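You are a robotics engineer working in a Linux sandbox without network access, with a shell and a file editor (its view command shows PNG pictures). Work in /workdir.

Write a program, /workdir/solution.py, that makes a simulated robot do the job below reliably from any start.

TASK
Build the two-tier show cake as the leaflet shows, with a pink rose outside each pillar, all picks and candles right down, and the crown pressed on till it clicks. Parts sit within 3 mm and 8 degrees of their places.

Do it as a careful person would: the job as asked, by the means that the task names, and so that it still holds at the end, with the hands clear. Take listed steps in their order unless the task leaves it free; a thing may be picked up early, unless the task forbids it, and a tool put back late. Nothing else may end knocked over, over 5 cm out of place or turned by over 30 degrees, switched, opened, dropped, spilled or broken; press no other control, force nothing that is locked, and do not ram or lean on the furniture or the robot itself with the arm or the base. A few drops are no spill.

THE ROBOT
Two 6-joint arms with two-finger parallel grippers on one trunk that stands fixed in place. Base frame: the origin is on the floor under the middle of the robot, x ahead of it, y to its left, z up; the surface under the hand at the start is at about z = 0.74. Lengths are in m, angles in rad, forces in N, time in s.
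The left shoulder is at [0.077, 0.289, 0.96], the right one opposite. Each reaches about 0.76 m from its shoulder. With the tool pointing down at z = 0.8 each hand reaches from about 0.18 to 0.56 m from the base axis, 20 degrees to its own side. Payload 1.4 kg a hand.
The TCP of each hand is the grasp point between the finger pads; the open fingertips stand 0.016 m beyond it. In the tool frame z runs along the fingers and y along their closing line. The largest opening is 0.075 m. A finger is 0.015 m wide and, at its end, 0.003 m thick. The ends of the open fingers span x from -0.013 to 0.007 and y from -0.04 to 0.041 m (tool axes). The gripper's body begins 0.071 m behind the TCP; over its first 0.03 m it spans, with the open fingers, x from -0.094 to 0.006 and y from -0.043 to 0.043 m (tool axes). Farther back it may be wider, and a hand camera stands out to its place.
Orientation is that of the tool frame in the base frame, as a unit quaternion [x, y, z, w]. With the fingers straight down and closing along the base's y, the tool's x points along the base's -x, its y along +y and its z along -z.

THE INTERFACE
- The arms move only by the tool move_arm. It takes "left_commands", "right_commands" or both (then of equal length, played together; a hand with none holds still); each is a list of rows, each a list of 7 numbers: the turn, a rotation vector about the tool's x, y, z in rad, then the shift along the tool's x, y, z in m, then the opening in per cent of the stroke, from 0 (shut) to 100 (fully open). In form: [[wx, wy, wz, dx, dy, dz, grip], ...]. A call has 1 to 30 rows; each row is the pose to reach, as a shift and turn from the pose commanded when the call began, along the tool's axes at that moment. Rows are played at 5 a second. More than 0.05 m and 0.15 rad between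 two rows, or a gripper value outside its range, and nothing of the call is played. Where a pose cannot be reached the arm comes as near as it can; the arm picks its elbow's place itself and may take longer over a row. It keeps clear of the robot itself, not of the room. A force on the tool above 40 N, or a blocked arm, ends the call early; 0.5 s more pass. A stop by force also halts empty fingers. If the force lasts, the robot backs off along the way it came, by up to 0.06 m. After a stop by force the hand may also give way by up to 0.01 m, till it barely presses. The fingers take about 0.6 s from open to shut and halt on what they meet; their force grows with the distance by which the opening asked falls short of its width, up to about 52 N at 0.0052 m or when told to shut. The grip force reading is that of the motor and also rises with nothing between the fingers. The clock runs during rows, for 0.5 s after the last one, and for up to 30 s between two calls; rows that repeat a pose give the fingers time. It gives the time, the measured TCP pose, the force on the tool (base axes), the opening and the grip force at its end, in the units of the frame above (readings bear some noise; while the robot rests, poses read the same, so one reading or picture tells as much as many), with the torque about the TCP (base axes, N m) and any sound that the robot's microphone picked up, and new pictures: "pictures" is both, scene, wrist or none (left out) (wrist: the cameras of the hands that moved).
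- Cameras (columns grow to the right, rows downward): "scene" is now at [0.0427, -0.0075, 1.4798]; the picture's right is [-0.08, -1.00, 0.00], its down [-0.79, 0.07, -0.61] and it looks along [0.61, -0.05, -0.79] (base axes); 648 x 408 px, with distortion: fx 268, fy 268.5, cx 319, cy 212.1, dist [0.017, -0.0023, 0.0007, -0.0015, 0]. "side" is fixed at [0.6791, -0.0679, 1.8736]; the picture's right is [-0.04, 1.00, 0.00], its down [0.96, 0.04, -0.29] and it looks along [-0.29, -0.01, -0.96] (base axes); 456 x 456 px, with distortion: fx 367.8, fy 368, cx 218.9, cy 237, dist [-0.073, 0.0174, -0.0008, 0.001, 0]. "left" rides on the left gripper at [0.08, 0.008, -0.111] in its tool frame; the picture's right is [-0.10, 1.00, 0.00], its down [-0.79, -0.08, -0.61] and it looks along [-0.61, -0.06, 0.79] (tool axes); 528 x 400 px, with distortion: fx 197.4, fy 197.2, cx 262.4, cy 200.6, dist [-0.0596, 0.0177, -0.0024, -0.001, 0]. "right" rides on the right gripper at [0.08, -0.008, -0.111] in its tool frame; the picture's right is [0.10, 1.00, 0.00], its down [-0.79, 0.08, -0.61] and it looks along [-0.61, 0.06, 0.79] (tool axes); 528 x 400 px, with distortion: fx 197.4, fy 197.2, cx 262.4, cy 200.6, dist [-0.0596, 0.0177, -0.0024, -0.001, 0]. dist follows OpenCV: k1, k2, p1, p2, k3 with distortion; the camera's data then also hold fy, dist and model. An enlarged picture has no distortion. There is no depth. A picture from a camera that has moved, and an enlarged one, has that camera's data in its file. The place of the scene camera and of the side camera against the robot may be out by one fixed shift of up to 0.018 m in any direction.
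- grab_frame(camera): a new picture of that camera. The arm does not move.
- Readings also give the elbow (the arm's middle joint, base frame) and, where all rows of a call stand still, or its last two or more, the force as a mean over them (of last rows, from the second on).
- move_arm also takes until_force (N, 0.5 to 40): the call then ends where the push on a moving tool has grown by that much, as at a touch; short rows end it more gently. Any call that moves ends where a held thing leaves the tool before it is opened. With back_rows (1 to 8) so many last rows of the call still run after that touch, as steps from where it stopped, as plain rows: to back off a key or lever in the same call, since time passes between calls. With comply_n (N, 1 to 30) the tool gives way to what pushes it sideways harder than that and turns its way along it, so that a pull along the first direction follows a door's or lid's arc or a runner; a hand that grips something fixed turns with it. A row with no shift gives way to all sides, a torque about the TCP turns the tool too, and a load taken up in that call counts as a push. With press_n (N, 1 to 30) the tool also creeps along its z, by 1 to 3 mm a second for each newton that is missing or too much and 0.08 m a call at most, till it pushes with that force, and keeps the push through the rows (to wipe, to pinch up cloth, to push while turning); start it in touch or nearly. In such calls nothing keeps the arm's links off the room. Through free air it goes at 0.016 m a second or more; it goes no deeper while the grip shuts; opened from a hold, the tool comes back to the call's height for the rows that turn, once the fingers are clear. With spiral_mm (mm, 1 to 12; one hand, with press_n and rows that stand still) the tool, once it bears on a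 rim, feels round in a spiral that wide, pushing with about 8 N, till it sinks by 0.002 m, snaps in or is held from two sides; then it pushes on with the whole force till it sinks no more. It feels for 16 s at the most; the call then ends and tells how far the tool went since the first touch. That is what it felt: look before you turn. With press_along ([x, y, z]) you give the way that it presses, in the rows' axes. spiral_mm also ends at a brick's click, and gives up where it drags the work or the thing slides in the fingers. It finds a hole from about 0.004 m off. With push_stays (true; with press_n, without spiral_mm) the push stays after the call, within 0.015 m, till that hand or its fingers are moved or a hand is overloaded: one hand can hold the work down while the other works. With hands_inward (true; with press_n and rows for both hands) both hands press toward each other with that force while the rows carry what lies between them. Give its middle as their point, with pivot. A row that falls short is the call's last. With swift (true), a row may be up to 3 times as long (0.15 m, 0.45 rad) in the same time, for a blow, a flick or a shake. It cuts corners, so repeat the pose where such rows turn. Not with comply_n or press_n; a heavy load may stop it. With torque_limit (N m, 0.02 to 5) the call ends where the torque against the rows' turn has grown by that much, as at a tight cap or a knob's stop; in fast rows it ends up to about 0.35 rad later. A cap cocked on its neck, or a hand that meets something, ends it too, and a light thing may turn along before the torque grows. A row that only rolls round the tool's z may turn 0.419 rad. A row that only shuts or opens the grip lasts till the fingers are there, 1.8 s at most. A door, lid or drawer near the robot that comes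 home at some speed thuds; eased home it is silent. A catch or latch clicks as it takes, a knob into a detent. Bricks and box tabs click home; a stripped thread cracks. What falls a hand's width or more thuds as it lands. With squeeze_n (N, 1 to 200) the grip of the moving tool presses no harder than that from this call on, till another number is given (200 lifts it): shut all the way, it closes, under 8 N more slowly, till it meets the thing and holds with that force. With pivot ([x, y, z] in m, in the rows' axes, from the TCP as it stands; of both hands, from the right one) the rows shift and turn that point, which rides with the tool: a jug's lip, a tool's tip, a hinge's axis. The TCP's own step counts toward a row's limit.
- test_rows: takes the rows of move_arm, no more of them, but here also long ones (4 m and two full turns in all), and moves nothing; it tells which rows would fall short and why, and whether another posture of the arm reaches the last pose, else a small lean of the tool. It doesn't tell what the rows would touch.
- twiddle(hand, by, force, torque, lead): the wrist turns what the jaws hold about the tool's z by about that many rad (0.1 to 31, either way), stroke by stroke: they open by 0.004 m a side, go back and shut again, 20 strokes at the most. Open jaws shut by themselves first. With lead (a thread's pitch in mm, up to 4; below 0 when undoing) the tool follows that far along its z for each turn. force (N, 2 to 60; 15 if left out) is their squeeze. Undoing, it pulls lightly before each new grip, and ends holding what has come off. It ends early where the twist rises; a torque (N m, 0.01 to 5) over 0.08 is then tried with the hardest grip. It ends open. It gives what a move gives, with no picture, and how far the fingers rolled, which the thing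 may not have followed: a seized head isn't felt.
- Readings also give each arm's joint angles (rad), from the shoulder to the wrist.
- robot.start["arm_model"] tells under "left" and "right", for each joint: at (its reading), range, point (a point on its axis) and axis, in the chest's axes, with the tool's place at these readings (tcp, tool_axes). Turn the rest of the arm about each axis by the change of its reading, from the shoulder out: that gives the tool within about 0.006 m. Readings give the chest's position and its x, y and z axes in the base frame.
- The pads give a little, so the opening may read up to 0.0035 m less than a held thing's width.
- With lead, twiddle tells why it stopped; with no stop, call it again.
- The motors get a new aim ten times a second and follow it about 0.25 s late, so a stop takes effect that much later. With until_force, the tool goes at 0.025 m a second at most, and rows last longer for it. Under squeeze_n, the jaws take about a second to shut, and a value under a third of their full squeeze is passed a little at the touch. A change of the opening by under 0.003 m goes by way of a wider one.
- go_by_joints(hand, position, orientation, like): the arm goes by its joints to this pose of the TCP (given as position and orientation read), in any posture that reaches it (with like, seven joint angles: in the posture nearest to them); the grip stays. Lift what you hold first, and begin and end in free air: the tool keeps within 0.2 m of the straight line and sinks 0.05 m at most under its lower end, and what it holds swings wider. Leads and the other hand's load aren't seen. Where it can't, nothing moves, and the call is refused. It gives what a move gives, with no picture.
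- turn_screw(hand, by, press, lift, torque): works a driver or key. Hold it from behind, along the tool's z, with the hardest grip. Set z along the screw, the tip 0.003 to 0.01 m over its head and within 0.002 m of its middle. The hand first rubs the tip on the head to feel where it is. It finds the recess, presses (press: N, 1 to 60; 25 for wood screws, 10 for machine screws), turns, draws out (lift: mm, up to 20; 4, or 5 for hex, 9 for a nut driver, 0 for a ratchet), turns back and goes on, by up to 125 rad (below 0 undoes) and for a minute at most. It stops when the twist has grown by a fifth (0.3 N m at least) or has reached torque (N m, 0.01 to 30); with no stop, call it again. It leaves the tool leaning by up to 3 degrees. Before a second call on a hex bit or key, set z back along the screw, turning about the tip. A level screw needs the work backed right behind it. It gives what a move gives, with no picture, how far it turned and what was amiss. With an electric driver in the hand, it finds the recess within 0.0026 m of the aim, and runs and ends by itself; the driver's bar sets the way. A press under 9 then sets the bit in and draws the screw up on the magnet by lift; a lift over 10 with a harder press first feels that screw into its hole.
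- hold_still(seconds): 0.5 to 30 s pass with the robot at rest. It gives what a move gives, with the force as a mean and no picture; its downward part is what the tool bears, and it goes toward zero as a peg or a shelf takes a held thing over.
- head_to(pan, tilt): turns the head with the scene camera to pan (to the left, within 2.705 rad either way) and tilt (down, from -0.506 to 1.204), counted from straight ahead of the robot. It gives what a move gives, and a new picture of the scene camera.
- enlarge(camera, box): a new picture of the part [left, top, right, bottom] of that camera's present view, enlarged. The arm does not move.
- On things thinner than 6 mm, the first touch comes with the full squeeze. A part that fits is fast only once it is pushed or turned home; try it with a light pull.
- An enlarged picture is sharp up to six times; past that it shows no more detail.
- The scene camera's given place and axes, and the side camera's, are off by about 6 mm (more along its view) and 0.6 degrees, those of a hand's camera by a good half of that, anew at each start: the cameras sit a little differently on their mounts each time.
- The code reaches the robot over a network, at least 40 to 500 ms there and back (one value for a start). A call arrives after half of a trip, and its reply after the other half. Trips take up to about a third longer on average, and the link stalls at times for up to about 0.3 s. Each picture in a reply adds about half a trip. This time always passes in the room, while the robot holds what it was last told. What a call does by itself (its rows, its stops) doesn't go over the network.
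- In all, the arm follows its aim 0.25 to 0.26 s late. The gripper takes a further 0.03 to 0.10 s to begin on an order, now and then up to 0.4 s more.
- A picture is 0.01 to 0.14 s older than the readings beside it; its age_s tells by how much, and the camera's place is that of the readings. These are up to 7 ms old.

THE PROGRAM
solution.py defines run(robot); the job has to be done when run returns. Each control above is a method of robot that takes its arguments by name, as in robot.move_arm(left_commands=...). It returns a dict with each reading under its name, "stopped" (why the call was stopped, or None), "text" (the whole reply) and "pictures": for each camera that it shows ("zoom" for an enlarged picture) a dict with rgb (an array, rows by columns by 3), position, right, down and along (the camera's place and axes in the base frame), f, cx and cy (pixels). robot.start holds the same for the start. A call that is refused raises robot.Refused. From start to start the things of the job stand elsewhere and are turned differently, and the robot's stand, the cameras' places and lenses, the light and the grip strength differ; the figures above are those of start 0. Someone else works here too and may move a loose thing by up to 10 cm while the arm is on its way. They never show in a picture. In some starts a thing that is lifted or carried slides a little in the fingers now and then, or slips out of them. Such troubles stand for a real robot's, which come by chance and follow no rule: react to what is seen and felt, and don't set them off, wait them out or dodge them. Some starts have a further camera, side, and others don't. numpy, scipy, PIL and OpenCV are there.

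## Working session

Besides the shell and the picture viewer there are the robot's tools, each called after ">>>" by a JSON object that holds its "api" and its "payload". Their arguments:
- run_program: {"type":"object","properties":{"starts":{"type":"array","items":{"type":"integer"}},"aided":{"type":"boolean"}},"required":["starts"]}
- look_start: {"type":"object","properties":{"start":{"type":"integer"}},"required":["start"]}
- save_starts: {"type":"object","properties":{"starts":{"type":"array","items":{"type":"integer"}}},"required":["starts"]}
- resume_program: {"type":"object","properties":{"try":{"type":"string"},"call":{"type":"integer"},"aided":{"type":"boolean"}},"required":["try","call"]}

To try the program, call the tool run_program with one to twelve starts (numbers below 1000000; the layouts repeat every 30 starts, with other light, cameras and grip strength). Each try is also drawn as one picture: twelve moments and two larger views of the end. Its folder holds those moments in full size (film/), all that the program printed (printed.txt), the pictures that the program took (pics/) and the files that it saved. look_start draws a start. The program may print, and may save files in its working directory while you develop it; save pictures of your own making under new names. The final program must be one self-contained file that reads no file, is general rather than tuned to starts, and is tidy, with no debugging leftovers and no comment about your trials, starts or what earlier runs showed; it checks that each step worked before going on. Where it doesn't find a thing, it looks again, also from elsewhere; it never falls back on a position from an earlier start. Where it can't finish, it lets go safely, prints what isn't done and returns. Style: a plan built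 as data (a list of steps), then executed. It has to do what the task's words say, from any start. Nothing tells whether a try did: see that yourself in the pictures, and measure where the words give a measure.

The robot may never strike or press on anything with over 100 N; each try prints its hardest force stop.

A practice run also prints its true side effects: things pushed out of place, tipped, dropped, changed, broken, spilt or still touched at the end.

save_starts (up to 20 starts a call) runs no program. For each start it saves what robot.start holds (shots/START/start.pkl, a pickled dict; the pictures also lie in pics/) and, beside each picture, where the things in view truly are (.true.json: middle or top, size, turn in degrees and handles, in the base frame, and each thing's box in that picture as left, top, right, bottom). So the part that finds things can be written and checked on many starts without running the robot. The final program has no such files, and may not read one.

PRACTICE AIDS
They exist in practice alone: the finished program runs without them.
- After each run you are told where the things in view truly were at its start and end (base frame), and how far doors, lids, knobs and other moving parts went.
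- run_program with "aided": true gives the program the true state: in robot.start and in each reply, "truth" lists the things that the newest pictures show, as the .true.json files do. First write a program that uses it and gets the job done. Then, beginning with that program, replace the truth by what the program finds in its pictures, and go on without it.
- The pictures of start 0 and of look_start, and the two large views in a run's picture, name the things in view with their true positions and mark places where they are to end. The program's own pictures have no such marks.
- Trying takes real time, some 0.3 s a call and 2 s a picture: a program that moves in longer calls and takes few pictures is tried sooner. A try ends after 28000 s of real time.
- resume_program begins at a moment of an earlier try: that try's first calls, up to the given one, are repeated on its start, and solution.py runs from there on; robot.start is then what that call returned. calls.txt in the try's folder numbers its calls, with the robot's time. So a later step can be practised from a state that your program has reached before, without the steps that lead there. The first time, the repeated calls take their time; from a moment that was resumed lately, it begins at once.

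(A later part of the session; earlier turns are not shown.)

```bash
cd /workdir; ls; ls src tmp runs; wc -l src/*; cat mk.sh; cat src/a_base.py
```

```text
dev
final.py
mk.sh
pics
runs
shots
solution.py
src
start0
tmp
runs:
003_start0
004_start0
005_start0
005_start7
006_start0
007_start0
008_start0
009_start0
010_start0
011_start0
011_start13
012_start0
012_start13
013_start0
014_start0

src:
a_base.py
b_parts.py
c_arm.py
d_job.py
z_hook.py

tmp:
a.png
b.png
fit.py
fit2.py
fitter.py
geo.py
kin.py
mont.py
pnp.py
rect.py
scenes0.png
scenes1.png
scenes2.png
show.py
sides.png
t1.py
t2.py
tab.py
  232 src/a_base.py
  269 src/b_parts.py
  204 src/c_arm.py
  314 src/d_job.py
   44 src/z_hook.py
 1063 total
#!/bin/bash
cd /workdir; cat src/a_base.py src/b_parts.py src/c_arm.py src/d_job.py > final.py; cat final.py src/z_hook.py $1 > solution.py; python3 -c "import ast;ast.parse(open('solution.py').read())"
"""Builds the two-tier show cake: pillars, roses, upper tier, candles and crown.

Each arm is first calibrated on the holes of the lower tier. Every part is then
found with the hand's camera, measured again in the fingers over its place,
lowered and checked where it sits. Lengths are in metres, profiles in millimetres.
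"""
from dataclasses import dataclass, field, replace
from itertools import islice

import cv2
import numpy as np
from scipy.optimize import least_squares
from scipy.spatial.transform import Rotation

UP = np.array([0.0, 0.0, 1.0])
TABLE = 0.74
RACK_FLOOR = TABLE + 0.008


class Trouble(Exception):
    """A step did not work."""


# ---------------------------------------------------------------- geometry

def spin(vector):
    return cv2.Rodrigues(np.asarray(vector, float).reshape(3, 1))[0]


def unspin(matrix):
    return Rotation.from_matrix(matrix).as_rotvec()


def unit(vector):
    return np.asarray(vector, float) / np.linalg.norm(vector)


def flat(vector):
    return np.asarray(vector) * [1, 1, 0]


def apart(a, b):
    """Distance as seen from above."""
    return np.linalg.norm(flat(np.asarray(a) - b), axis=-1)


def heading(vector):
    return np.arctan2(vector[1], vector[0])


def wrap(angle, period=2 * np.pi):
    return (angle + period / 2) % period - period / 2


def ring(radius, count):
    angles = np.arange(count) * 2 * np.pi / count
    return radius * np.c_[np.cos(angles), np.sin(angles), 0 * angles]


def facing(yaw, lean):
    """Tool axes with the fingers down, then leaning by lean toward yaw."""
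    return spin(UP * yaw) @ spin([0, np.pi - lean, 0])


def swing(start, end):
    """The shortest turn from one direction to another."""
    axis = np.cross(start, end)
    return spin(axis / (np.linalg.norm(axis) + 1e-12) * np.arctan2(np.linalg.norm(axis), start @ end))


@dataclass(frozen=True)
class Pose:
    p: np.ndarray
    R: np.ndarray = field(default_factory=lambda: np.eye(3))

    def __matmul__(self, other):
        if isinstance(other, Pose):
            return Pose(self.p + self.R @ other.p, self.R @ other.R)
        return self.p + np.asarray(other) @ self.R.T

    def __add__(self, shift):
        return Pose(self.p + shift, self.R)

    def inverse(self):
        return Pose(-self.p @ self.R, self.R.T)

    def turned(self, turn, about):
        return Pose(about + turn @ (self.p - about), turn @ self.R)

    @property
    def axis(self):
        return self.R[:, 2]

    @property
    def tilt(self):
        return np.arccos(np.clip(self.R[2, 2], -1, 1))

    @property
    def yaw(self):
        return heading(self.R[:, 0])


class Chain:
    """An arm's six joints as the motors read them."""

    JOINTS = [0, 1, 3, 4, 5, 6]

    def __init__(self, start, hand):
        model, chest = start["arm_model"][hand], np.array(start["chest position"])
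        self.rest, self.limits, points, axes = (
            np.array(model[key], float)[self.JOINTS] for key in ("at", "range", "point", "axis"))
        self.points = points + chest
        self.axes = axes / np.linalg.norm(axes, axis=1)[:, None]
        self.tool = Pose(model["tcp"] + chest, Rotation.from_matrix(np.array(model["tool_axes"]).T).as_matrix())

    def walk(self, q):
        turn, shift, axes, points = np.eye(3), np.zeros(3), [], []
        for axis, point, angle in zip(self.axes, self.points, q - self.rest):
            axes.append(turn @ axis)
            points.append(turn @ point + shift)
            step = spin(axis * angle)
            shift, turn = shift + turn @ (point - step @ point), turn @ step
        return Pose(shift, turn) @ self.tool, np.array(axes), np.array(points)

    def pose(self, q):
        return self.walk(q)[0]

    def solve(self, goal, q, margin=0.02):
        """Joint angles near q that reach the goal, or None."""
        scale = np.array([1, 1, 1, 0.2, 0.2, 0.2])
        for _ in range(40):
            here, axes, points = self.walk(q)
            error = scale * np.r_[goal.p - here.p, unspin(goal.R @ here.R.T)]
            if np.linalg.norm(error) < 1e-5:
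                return q
            J = scale[:, None] * np.vstack([np.cross(axes, here.p - points).T, axes.T])
            step = np.linalg.solve(J.T @ J + 1e-5 * np.eye(6), J.T @ error)
            step *= min(1, 0.4 / np.abs(step).max())
            q = np.clip(q + step, self.limits[:, 0] + margin, self.limits[:, 1] - margin)
        return None

    def load(self, q):
        """Rough torque of the arm's own weight on each joint."""
        tool, axes, at = self.walk(q)
        mass = np.array([0, 1.0, 0.9, 0.4, 0.4, 0.8])
        middle = np.array([at[0], (at[1] + at[2]) / 2, (at[2] + at[3]) / 2, at[4], at[5], tool @ [-0.044, 0, -0.09]])
        return np.array([axes[j] @ np.cross(mass[j:] @ (middle[j:] - at[j]), -9.81 * UP) for j in range(6)])


# ---------------------------------------------------------------- pictures

HUES = {"pink": (318, 358, 0.3), "red": (335, 365, 0.6), "yellow": (41, 64, 0.5), "gold": (25, 60, 0.5),
        "blue": (182, 215, 0.35), "wood": (12, 38, 0.25)}


@dataclass(frozen=True)
class View:
    """A picture free of distortion, the camera's pose and the colour that white has in it."""
    rgb: np.ndarray
    f: float
    centre: np.ndarray
    camera: Pose
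    white: np.ndarray

    @staticmethod
    def of(picture, white=np.ones(3)):
        axes = Rotation.from_matrix(np.array([picture[key] for key in ("right", "down", "along")]).T).as_matrix()
        return View(picture["rgb"], picture["f"], np.array([picture["cx"], picture["cy"]]),
                    Pose(np.array(picture["position"], float), axes), white)

    def project(self, points):
        local = (np.asarray(points) - self.camera.p) @ self.camera.R
        return local[..., :2] / np.maximum(local[..., 2:], 1e-3) * self.f + self.centre

    def on_level(self, pixels, z):
        plane = (np.asarray(pixels, float) - self.centre) / self.f
        rays = np.concatenate([plane, np.ones(plane.shape[:-1] + (1,))], -1) @ self.camera.R.T
        return self.camera.p + rays * (z - self.camera.p[2]) / np.minimum(rays[..., 2:], -1e-3)

    def scale(self, point):
        """Pixels to the metre at a point."""
        return self.f / max((point - self.camera.p) @ self.camera.axis, 0.02)

    def shows(self, points, border=0):
        pixels = self.project(points)
        return ((pixels >= border) & (pixels < np.array(self.rgb.shape[1::-1]) - border)).all(-1)

    def sample(self, image, points):
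        pixels = self.project(points).reshape(1, -1, 2).astype(np.float32)
        return cv2.remap(image, pixels, None, cv2.INTER_LINEAR)[0]

    def box(self, points, pad):
        pixels, size = self.project(points).reshape(-1, 2), np.array(self.rgb.shape[1::-1])
        low = np.clip(pixels.min(0) - pad, 0, size - 40)
        return [int(edge) for edge in (*low, *np.clip(pixels.max(0) + pad, low + 40, size))]

    def discs(self, pose, centres, radii):
        """Middles and areas, in the picture, of discs in the xy plane of a pose."""
        corners = self.project(pose @ (centres[:, None] + radii[:, None, None] * ring(1, 12)))
        after = np.roll(corners, -1, 1)
        cross = corners[..., 0] * after[..., 1] - corners[..., 1] * after[..., 0]
        area = cross.sum(1) + 1e-9
        return ((corners + after) * cross[..., None]).sum(1) / (3 * area[:, None]), np.abs(area) / 1.91

    def colour(self, name):
        """Mask of the pixels of a colour."""
        balanced = cv2.GaussianBlur(self.rgb.astype(np.float32), (0, 0), 1.0) / self.white.astype(np.float32)
        hue, saturation, value = cv2.split(cv2.cvtColor(balanced + 2, cv2.COLOR_RGB2HSV))
        if name == "white":
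            return ((saturation < 0.25) & (value > 55)).astype(np.uint8)
        low, high, least = HUES[name]
        return (((hue - low) % 360 < high - low) & (saturation > least) & (value > 14)).astype(np.uint8)

    def dark_spots(self):
        """Column, row and area of each dark ellipse on a light ground."""
        grey = cv2.GaussianBlur(self.rgb.astype(np.float32).mean(2), (0, 0), 0.6)
        ground = cv2.morphologyEx(cv2.GaussianBlur(grey, (0, 0), 1), cv2.MORPH_CLOSE, np.ones((61, 61), np.uint8))
        spots = []
        for pixels in blobs((grey < 0.68 * ground) & (ground > 50), least=8):
            ellipse = 4 * np.pi * np.sqrt(np.linalg.det(np.cov(pixels.T) + np.eye(2) / 12))
            if abs(len(pixels) / ellipse - 1) < 0.03 + 1 / len(pixels):
                spots.append([*pixels.mean(0), len(pixels)])
        return np.array(spots).reshape(-1, 3)


def blobs(mask, least):
    """The pixels of each patch of a mask that has at least so many."""
    count, labels, stats, _ = cv2.connectedComponentsWithStats(mask.astype(np.uint8))
    for label in range(1, count):
        x, y, width, height, area = stats[label]
        if area >= least:
            yield np.argwhere(labels[y:y + height, x:x + width] == label)[:, ::-1] + [x, y]
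```

```bash
cd /workdir; cat src/b_parts.py
```

```text
# ---------------------------------------------------------------- the parts

@dataclass(frozen=True)
class Part:
    """A turned part. Its origin is its foot; heights count from there."""
    name: str
    profile: tuple          # (height, radius) in mm
    head: tuple = ()        # the rough profile of a top that is told by its colour alone
    colour: str = "white"
    pick: float = 0.0       # length that goes into a hole
    hold: float = 0.0       # height at which the fingers take it
    width: float = 0.0      # its width there
    smooth: float = 1.0     # height up to which the profile is exact
    squeeze: float = 20.0
    stored: float = RACK_FLOOR

    @property
    def length(self):
        return max(height for height, _ in self.profile + self.head) / 1000

    @property
    def radius(self):
        return max(radius for _, radius in self.profile + self.head) / 1000

    def hull(self, low=0.0):
        """Points round what there is of it above a height."""
        return np.vstack([ring(radius / 1000, 12) + UP * max(height / 1000, low)
                          for height, radius in self.profile + self.head])


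PILLAR = Part("pillar", ((0, 0), (0, 0.8), (10, 5.3), (28, 5.3), (28, 11), (32, 11), (34, 8.5), (60, 8), (63, 11),
                         (74, 11), (74, 0)), pick=0.028, hold=0.066, width=0.022)
PINK = Part("pink rose", ((0, 0), (0, 0.8), (9, 4), (28, 4), (28, 10), (30, 14), (31, 14), (31, 0)),
            ((31, 0), (31, 10.5), (36, 13.5), (42, 16.5), (44, 16), (48, 12), (51, 5), (51, 0)),
            "pink", pick=0.028, hold=0.044, width=0.03, smooth=0.0275)
YELLOW = replace(PINK, name="yellow rose", colour="yellow")
CANDLE = Part("candle", ((0, 0), (0, 0.7), (7, 3), (18, 3), (18, 7.8), (22, 7.8), (22, 5.5), (57.5, 5.5), (61, 1),
                         (61, 0)), colour="blue", pick=0.018, hold=0.048, width=0.011)
CROWN = Part("crown", ((0, 0), (0, 15), (2.5, 15), (2.5, 13.5), (18, 14), (18, 0)),
             ((18, 0), (18, 12), (24, 11), (27, 6), (27, 0)), "red", hold=0.016, width=0.028, smooth=0.017,
             squeeze=200, stored=RACK_FLOOR + 0.018)
POST = Part("post", ((0, 0), (0, 7.5), (49, 7.5), (49, 4), (56.5, 4), (58, 2.8), (58, 0)), colour="gold", hold=0.03,
            width=0.015, squeeze=200, stored=RACK_FLOOR + 0.054)
STUD = 0.009                                        # length of the post's top that goes into the crown
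PEGS = ring(0.042, 6) @ spin(UP * np.pi / 6).T      # between the candle holes; every second one is there
PLATE, PEG = 0.046, 0.008                           # the upper tier's plate below its top; a peg's length


class Tier:
    """A tier's pose (the middle of its top), its holes and the parts that stand in them."""

    def __init__(self, name, holes, radii, period, radius, level):
        self.name, self.holes, self.radii, self.period = name, holes, np.array(radii), period
        self.radius, self.level = radius, level
        self.pose = None
        self.parts = {}

    @property
    def empty(self):
        return [hole for hole in range(len(self.holes)) if hole not in self.parts]

    def seat(self, hole, part):
        """Where the foot of a part is when it is right down in a hole."""
        return self.pose @ (self.holes[hole] - UP * part.pick)

    def around(self):
        return np.vstack([self.pose @ ring(self.radius, 12), self.pose.p + UP * 0.05])


# ---------------------------------------------------------------- finding things

def outline(profile, eye):
    """Points and steps along the outline of a turned shape, in its own frame, as seen from eye."""
    height, radius = np.array(profile, float).T / 1000
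    run = np.r_[0, np.cumsum(np.hypot(np.diff(height), np.diff(radius)))]
    at = np.unique(np.r_[run, np.arange(0, run[-1], 0.001)].round(5))
    mesh = np.interp(at, run, radius)[:, None, None] * ring(1, 48) + np.interp(at, run, height)[:, None, None] * UP
    beside = np.roll(mesh, -1, 1)
    front = (np.cross(beside[1:] - mesh[:-1], mesh[1:] - beside[:-1]) * (eye - mesh[:-1])).sum(2) > 0
    level, upright = front[1:] != front[:-1], front != np.roll(front, 1, 1)
    start = np.vstack([mesh[1:-1][level], mesh[:-1][upright]])
    end = np.vstack([beside[1:-1][level], mesh[1:][upright]])
    middle = (start + end) / 2
    sight = middle + np.linspace(0.002, 0.03, 15)[:, None, None] * unit(eye)
    seen = (apart(sight, 0) > np.interp(sight[..., 2], height, radius, left=0, right=0) - 0.0003).all(0)
    return middle[seen], (end - start)[seen]


def edge_field(image, blur):
    """Direction and clearness of the edges in an image, with faint ones raised to the level of strong ones."""
    image = cv2.GaussianBlur(image, (0, 0), blur)
    gx, gy = (np.atleast_3d(cv2.Sobel(image, -1, *way, scale=0.31 * np.hypot(blur, 1))) for way in ((1, 0), (0, 1)))
    xx, yy, xy = (gx * gx).mean(2), (gy * gy).mean(2), (gx * gy).mean(2)
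    peak = cv2.dilate(xx + yy, np.ones((2 * int(2 * blur) + 3,) * 2, np.uint8))
    return np.dstack([xx - yy, 2 * xy, xx + yy]) / (peak + 0.04 ** 2)[..., None]


class Outline:
    """The outline that a part at a pose has in a view, and how well edges of the picture bear it out."""

    def __init__(self, view, part, pose, low):
        eye = pose.inverse() @ view.camera.p
        points, steps = outline(part.profile, eye)
        keep = (points[:, 2] > low) & (points[:, 2] < part.smooth)
        points, steps = points[keep], steps[keep]
        if part.head:
            points, steps = map(np.vstack, zip((points, steps), outline(part.head, eye)))
        self.points, self.ragged = points, np.arange(len(points)) >= keep.sum()
        along = view.project(pose @ (points + steps)) - view.project(pose @ points)
        length = np.linalg.norm(along, axis=1) + 1e-9
        self.across = along[:, ::-1] * [1, -1] / length[:, None]
        self.share = length * np.where(self.ragged, 0.3, 1)
        self.share /= self.share.sum()

    def match(self, fields, pixels):
        """For each row of pixels, one for each point: from 0 (no edge along the outline) to 1."""
        edges = np.zeros(pixels.shape[:2] + (3,), np.float32)
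        for image, chosen in zip(fields, (~self.ragged, self.ragged)):
            if chosen.any():
                edges[:, chosen] = cv2.remap(image, pixels[:, chosen].astype(np.float32), None, cv2.INTER_LINEAR)
        angle = 2 * np.arctan2(self.across[:, 1], self.across[:, 0])
        return np.maximum(2 * (edges[..., 0] * np.cos(angle) + edges[..., 1] * np.sin(angle)) - edges[..., 2], 0)


class Fit:
    """Finds the pose near a guess at which a part's outline lies on edges, and the share of it that does.

    spread is how far the guess may be out: shifts along its three axes, then tilts about
    the first two through the place where the part is held. The part is hidden below low.
    """

    def __init__(self, view, part, guess, spread, low=-1.0):
        self.view, self.part, self.guess, self.low = view, part, guess, low
        self.spread, self.pivot, self.scale = np.array(spread, float), UP * part.hold, view.scale(guess.p)
        starts, fine = self.search(self.fields(max(0.0006, self.spread[:3].max() / 7))), self.fields(0.00012)
        results = [self.snap(fine, self.snap(fine, x, 0.0012)[0], 0.0006) for x in starts]
        x, _ = max(results, key=lambda result: result[1] - 0.004 * result[0] @ result[0])
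        x, self.share = self.snap(fine, x, 0.0005)
        self.pose = self.placed(x)

    def fields(self, blur):
        light = np.log(self.view.rgb.astype(np.float32) + 12)
        paint = cv2.morphologyEx(self.view.colour(self.part.colour), cv2.MORPH_CLOSE, np.ones((5, 5), np.uint8))
        return (edge_field(light, max(1.0, blur * self.scale)),
                edge_field(paint.astype(np.float32), max(1.0, max(blur, 0.0008) * self.scale)))

    def placed(self, x):
        turn = spin([*x[3:] * self.spread[3:], 0])
        return self.guess @ Pose(x[:3] * self.spread[:3] + self.pivot - turn @ self.pivot, turn)

    def pixels(self, xs, points):
        turns = Rotation.from_rotvec(np.c_[xs[:, 3:] * self.spread[3:], np.zeros(len(xs))]).as_matrix()
        moved = (points - self.pivot) @ turns.transpose(0, 2, 1) + self.pivot + xs[:, None, :3] * self.spread[:3]
        return self.view.project(self.guess @ moved)

    def search(self, fields):
        """A few distinct starting points, by trying many at random."""
        random, line = np.random.default_rng(0), Outline(self.view, self.part, self.guess, self.low)
        xs = random.normal(0, 1.3, (4000, 5))
        for step in (0.3, 0.15, 0.08, 0.04):
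            score = line.match(fields, self.pixels(xs, line.points)) @ line.share - 0.003 * (xs ** 2).sum(1)
            order = np.argsort(-score)[:400]
            marks, starts = self.pixels(xs[order], line.points[::10]) / self.scale, [0]
            for k in range(1, len(order)):
                if len(starts) < 4 and np.abs(marks[starts] - marks[k]).max((1, 2)).min() > 0.0015:
                    starts.append(k)
            best = xs[order[starts]]
            xs = np.vstack([best, np.repeat(best, 150, 0) + random.normal(0, step, (150 * len(best), 5))])
        return best

    def snap(self, fields, x, reach):
        """Draws the outline to the nearest edges within reach."""
        line = Outline(self.view, self.part, self.placed(x), self.low)
        start, way = self.pixels(x[None], line.points)[0], np.linspace(-1, 1, 31)[:, None]
        steps = way * np.where(line.ragged, 0.0025, reach) * self.scale
        match = line.match(fields, start + steps[..., None] * line.across)
        peak = (match * (1 - 0.3 * way ** 2)).argmax(0).clip(1, 29)
        before, top, after = (match[peak + k, np.arange(len(peak))] for k in (-1, 0, 1))
        found = (peak - 15 + np.clip((after - before) / (4 * top - 2 * before - 2 * after + 1e-6), -1, 1)) * steps[16]
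        noise = np.where(line.ragged, 0.0006 * self.scale, max(0.00013 * self.scale, 0.5))

        def misses(y):
            return (((self.pixels(y[None], line.points)[0] - start) * line.across).sum(1) - found) / noise

        def cost(y):
            return np.r_[np.sqrt(20 * line.share * top) * np.arctan(misses(y) / 2) * 2, y]

        x = least_squares(cost, x, method="lm", ftol=1e-4).x
        return x, line.share @ (np.minimum(top * 2, 1) * np.exp(-(misses(x) / 2.5) ** 2))


def fit_holes(view, tier, guess, spread):
    """The pose near guess that puts a tier's empty holes on dark spots, and the holes that it does.

    spread is how far the guess may be out: three shifts, then three turns about its middle.
    """
    spots, holes, spread = view.dark_spots(), np.array(tier.empty), np.array(spread, float)
    x, seen = np.zeros(6), []

    def placed(y):
        return Pose(guess.p + y[:3] * spread[:3], spin(y[3:] * spread[3:]) @ guess.R)

    for reach in (0.012, 0.007, 0.004, 0.002) if len(spots) and len(holes) else ():
        middles, areas = view.discs(placed(x), tier.holes[holes], tier.radii[holes])
        gaps = np.linalg.norm(middles[:, None] - spots[:, :2], axis=2)
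        gaps[np.abs(np.log(areas[:, None] / spots[:, 2])) > 0.7] = np.inf
        paired = gaps.min(1) < reach * view.scale(guess.p)
        seen, targets = holes[paired], spots[gaps.argmin(1)[paired], :2]
        if not len(seen):
            break
        x = least_squares(lambda y: np.r_[(view.discs(placed(y), tier.holes[seen], tier.radii[seen])[0]
                                           - targets).ravel() / 0.2, y], x, method="lm").x
    return placed(x), list(seen)


def spot_parts(view, part, foot):
    """Rough places of all that looks like this part standing with its foot at a height."""
    mask, shape = view.colour(part.colour), part.hull(part.pick)
    if part.colour == "white":
        racks = np.zeros_like(mask)
        for pixels in blobs(view.colour("wood"), least=mask.size / 100):
            cv2.fillConvexPoly(racks, cv2.convexHull(pixels.astype(np.int32)), 1)
        mask &= cv2.erode(racks, np.ones((5, 5), np.uint8))
    mask = cv2.morphologyEx(cv2.morphologyEx(mask, cv2.MORPH_CLOSE, np.ones((3, 3), np.uint8)),
                            cv2.MORPH_OPEN, np.ones((3, 3), np.uint8))
    places = []
    for pixels in blobs(mask, least=25):
        place = view.on_level(pixels.mean(0), foot + part.hold) - UP * part.hold
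        share = len(pixels) / cv2.contourArea(cv2.convexHull(view.project(place + shape).astype(np.float32)))
        if part.colour == "white":
            ground = view.on_level(pixels, foot + part.pick)
            nearest = ground[apart(ground, view.camera.p).argmin()]
            place = nearest + part.radius * unit(flat(nearest - view.camera.p)) - UP * part.pick
        if 0.25 < share < 1.3 and view.shows(place + shape).all():
            places.append(place)
    return places


def match_pattern(view, tier):
    """Poses of a level tier that explain most dark spots and coloured parts, anywhere in the view."""
    spots = view.dark_spots()
    marks = view.on_level(spots[:, :2], tier.level)
    _, areas = view.discs(Pose(np.zeros(3)), marks, np.full(len(marks), tier.radii.mean()))
    found = [(mark, None) for mark in marks[np.abs(np.log(spots[:, 2] / areas)) < 0.9]]
    for part in set(tier.parts.values()) - {PILLAR}:
        found += [(place, part) for place in spot_parts(view, part, tier.level - part.pick)]
    if len(found) < 3:
        return []
    seen, model = np.array([place[:2] for place, _ in found]) @ [1, 1j], tier.holes[:, :2] @ [1, 1j]
    alike = np.array([[tier.parts.get(hole) == part for _, part in found] for hole in range(len(model))])
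    hole, mark = np.nonzero(alike)
    one, other = np.triu_indices(len(hole), 1)
    span = model[hole[one]] - model[hole[other]]
    turn = (seen[mark[one]] - seen[mark[other]]) / (span + 1e-9)
    usable = (np.abs(span) > 0.035) & (np.abs(np.abs(turn) - 1) < 0.15)
    turn = turn[usable]
    centre = seen[mark[one[usable]]] - turn * model[hole[one[usable]]]
    gaps = np.where(alike, np.abs((centre[:, None] + turn[:, None] * model)[..., None] - seen), 1).min(2)
    score = np.exp(-(gaps / 0.006) ** 2).sum(1)
    poses = []
    for k in np.argsort(-score):
        if score[k] < max(2.7, 0.4 * len(model), score.max() - 0.8):
            break
        yaw = np.angle(turn[k])
        if all(abs(wrap(yaw - pose.yaw, tier.period)) > 0.2 for pose in poses):
            poses.append(Pose(np.array([centre[k].real, centre[k].imag, tier.level]), spin(UP * yaw)))
    return poses
```

```bash
cd /workdir; cat src/c_arm.py
```

```text
# ---------------------------------------------------------------- the arms

STROKE = 0.075
GRIP = np.array([0.0, 0.0, 0.006])          # where a part's axis crosses the pads, in the tool's frame
FINGERTIP = np.array([0.005, 0.0012, 0.016])
FINGER = ((0.016, -0.009, 0.002), (0.0, -0.012, 0.004), (-0.015, -0.022, 0.007), (-0.029, -0.036, 0.013),
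          (-0.045, -0.055, 0.02), (-0.06, -0.075, 0.027))   # z, the back edge's x, thickness


class Stopped(Trouble):
    """A move was cut short."""


class Arm:
    """One arm, moved and read in true poses: its joints' offsets and sag are found by calibration."""

    def __init__(self, robot, hand):
        self.robot, self.hand, self.side = robot, hand, 1 if hand == "left" else -1
        self.chain = Chain(robot.start, hand)
        self.flaws = np.zeros(13)       # six joint offsets, four joints' give, the camera's turn
        self.heard = ""
        self.read(robot.start)
        self.aim, self.opening = self.q, self.width
        self.lens = View.of(robot.start["pictures"][hand])
        self.mount = self.chain.pose(self.q).inverse() @ self.lens.camera
        self.lens_shift = np.zeros(3)

    def read(self, reply):
        hand = self.hand
        self.q = np.array(reply[hand + "_joint angles"])[Chain.JOINTS]
        self.settle_on(Pose(np.array(reply[hand + "_position"]),
                            Rotation.from_quat(reply[hand + "_orientation"]).as_matrix()))
        self.width = reply[hand + "_gripper_width"]

    def settle_on(self, reading):
        """Takes the joint angles from a tool pose, which is read more finely than they are."""
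        q = self.chain.solve(reading, self.q, margin=-0.05)
        self.q = self.q if q is None else q

    def bend(self, q, flaws):
        return flaws[:6] + np.r_[0, flaws[6:10], 0] * self.chain.load(q)

    def true(self, q, flaws=None):
        return self.chain.pose(q + self.bend(q, self.flaws if flaws is None else flaws))

    def eye(self, flaws=None):
        """The camera's pose in the tool's frame."""
        flaws = self.flaws if flaws is None else flaws
        return Pose(self.mount.p + self.lens_shift, spin(flaws[10:]) @ self.mount.R)

    @property
    def tool(self):
        return self.true(self.q)

    @property
    def goal(self):
        return self.true(self.aim)

    def azimuth(self, point):
        return heading(point - self.chain.points[0])

    def outward(self, point):
        return unit(flat(point - self.chain.points[0]))

    def joints(self, pose, near=None):
        q = self.chain.solve(pose, self.aim if near is None else near)
        if q is None:
            raise Trouble("a place is out of reach")
        return q - self.bend(q - self.bend(q, self.flaws), self.flaws)

    def reaches(self, pose, spare=0.006):
        return self.chain.solve(pose + spare * self.outward(pose.p), self.aim, margin=0.08) is not None

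    def allows(self, *poses):
        """Whether the robot itself finds these poses in reach and clear of its body."""
        text = self.robot.test_rows(**{self.hand + "_commands": self.rows([self.joints(pose) for pose in poses])})["text"]
        return "fall short" not in text

    def above(self, pose, height):
        """The pose raised to a height, and drawn in as far as that needs."""
        raised = pose + UP * max(0, height - pose.p[2])
        for inward in np.arange(0, 0.15, 0.004):
            if self.reaches(raised + -inward * self.outward(pose.p)):
                return raised + -inward * self.outward(pose.p)
        raise Trouble("a place is out of reach")

    def shape(self, opening):
        """Points on the fingers and the camera, in the tool's frame."""
        fingers = [[x, side * (opening / 2 + out), z] for z, back, thick in FINGER for side in (-1, 1)
                   for x in np.linspace(back, 0.006, 4) for out in (0, thick)]
        cube = [[x, y, z] for x in (-0.014, 0, 0.014) for y in (-0.014, 0, 0.014) for z in (-0.026, -0.013, 0)]
        return np.vstack([fingers, self.eye() @ cube])

    def rows(self, path):
        start, grip = self.chain.pose(self.aim).inverse(), float(np.clip(100 * self.opening / STROKE, 0, 100))
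        poses = [start @ self.chain.pose(q) for q in path]
        return [[*map(float, unspin(pose.R)), *map(float, pose.p), grip] for pose in poses]

    def play(self, path, **options):
        for first in range(0, len(path), 30):
            part = path[first:first + 30]
            reply = self.robot.move_arm(**{self.hand + "_commands": self.rows(part)}, **options)
            self.read(reply)
            self.aim, self.heard = part[-1], self.heard + reply["text"]
            if reply["stopped"] or "out of reach" in reply["text"]:
                self.aim = self.q
                raise Stopped(reply["stopped"] or "a place is out of reach")

    def line(self, start, pose, step):
        """Joint angles along the straight way from start to a true pose."""
        end = self.joints(pose, start)
        first, last, path = self.chain.pose(start), self.chain.pose(end), [start]
        turn = unspin(last.R @ first.R.T)
        count = int(max(np.linalg.norm(last.p - first.p) / step, np.linalg.norm(turn) / 0.1)) + 1
        for share in np.arange(1, count) / count:
            q = self.chain.solve(Pose(first.p + share * (last.p - first.p), spin(share * turn) @ first.R), path[-1])
            path.append(start + share * (end - start) if q is None else q)
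        return path[1:] + [end]

    def sweep(self, start, pose):
        """Joint angles along the way on which all joints turn evenly."""
        end = self.joints(pose, start)
        first, last = self.chain.pose(start), self.chain.pose(end)
        count = int(max(np.linalg.norm(last.p - first.p) / 0.028, np.abs(end - start).max() / 0.09,
                        np.linalg.norm(unspin(last.R @ first.R.T)) / 0.09)) + 1
        return [start + (end - start) * share for share in np.arange(1, count + 1) / count]

    def go(self, *poses, step=0.02, **options):
        """Goes straight through the poses and comes to rest."""
        path = [self.aim]
        for pose in poses:
            path += self.line(path[-1], pose, step)
        self.play(path[1:] + path[-1:], **options)

    def travel(self, pose, height):
        """Goes to a pose by way of a height."""
        path = self.line(self.aim, self.above(self.goal, height), 0.025)
        path += self.sweep(path[-1], self.above(pose, height))
        path += self.line(path[-1], pose, 0.02)
        self.play(path + path[-1:] * 2)

    def steer(self, pose, hop=0.0, step=0.015):
        """Brings the tool to a pose nearby, allowing for how far it trails its command.

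        The hop makes it arrive from above, so that the joints' friction is as it was.
        """
        tool, goal = self.tool, self.goal
        target = Pose(goal.p + pose.p - tool.p, pose.R @ tool.R.T @ goal.R)
        self.go(*([target + UP * hop] if hop else []), target, step=step)

    def set_fingers(self, opening, **options):
        self.opening = opening
        self.play([self.aim] * 4, **options)

    def look(self, points=None, pad=8, box=None):
        """An enlarged picture of these points."""
        box = box or replace(self.lens, camera=self.tool @ self.eye()).box(points, pad)
        view = View.of(self.robot.enlarge(camera=self.hand, box=box)["pictures"]["zoom"], self.lens.white)
        self.settle_on(view.camera @ self.mount.inverse())
        return replace(view, camera=self.tool @ self.eye())

    def find_fingertips(self):
        """Finds where the camera sits against the open fingers, seen over something white."""
        tips = np.array([FINGERTIP * [1, side, 1] + [0, side * self.width / 2, 0] for side in (-1, 1)])
        view = self.look(self.tool @ tips, pad=22)
        grey = cv2.GaussianBlur(view.rgb.astype(np.float32).mean(2), (0, 0), 0.7)
        scale, found = view.scale(self.tool @ tips[0]), []
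        for pixels in blobs(grey < np.percentile(grey, [2, 60]).mean(), least=1000):
            top = pixels[:, 1].min()
            if top > 0 and pixels[:, 1].max() == len(grey) - 1:
                found.append([pixels[pixels[:, 1] < top + 0.0012 * scale, 0].mean(), top - 0.5])
        if len(found) != 2:
            return False
        fit = least_squares(lambda shift: (replace(view, camera=self.eye() + shift).project(tips) - sorted(found)).ravel(),
                            np.zeros(3))
        if np.linalg.norm(fit.x) > 0.015 or np.abs(fit.fun).max() > 0.001 * scale:
            return False
        self.lens_shift = self.lens_shift + fit.x
        return True

    def calibrate(self, sightings, guess):
        """Fits the flaws to sightings (joint angles, a level tier's pose in the camera's frame) of one tier.

        Returns the tier's pose and each sighting's misfit, in units of what is to be expected.
        """
        spread = np.r_[[0.02] * 6, [0.001] * 4, [0.005] * 3, 0.012, 0.012, 0.1, [0.002] * len(sightings)]
        usual = np.r_[[0] * 6, [0.0012] * 3, [0] * (len(spread) - 9)]

        def tier(x):
            return Pose(guess.p + [x[13], x[14], 0], spin(UP * x[15]) @ guess.R)

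        def misfit(y):
            x, errors = usual + y * spread, []
            for (q, seen), play in zip(sightings, x[16:]):
                pose = self.true(q + np.eye(6)[0] * play, x[:13]) @ self.eye(x[:13]) @ seen
                errors += [(pose.p - tier(x).p) / 0.0004, unspin(pose.R @ tier(x).R.T) / 0.0015]
            return np.r_[np.ravel(errors), y]

        fit = least_squares(misfit, np.zeros(len(spread)), method="lm", ftol=1e-4)
        x = usual + fit.x * spread
        self.flaws = x[:13]
        return tier(x), np.sqrt((fit.fun[:6 * len(sightings)].reshape(-1, 6) ** 2).mean(1))
```

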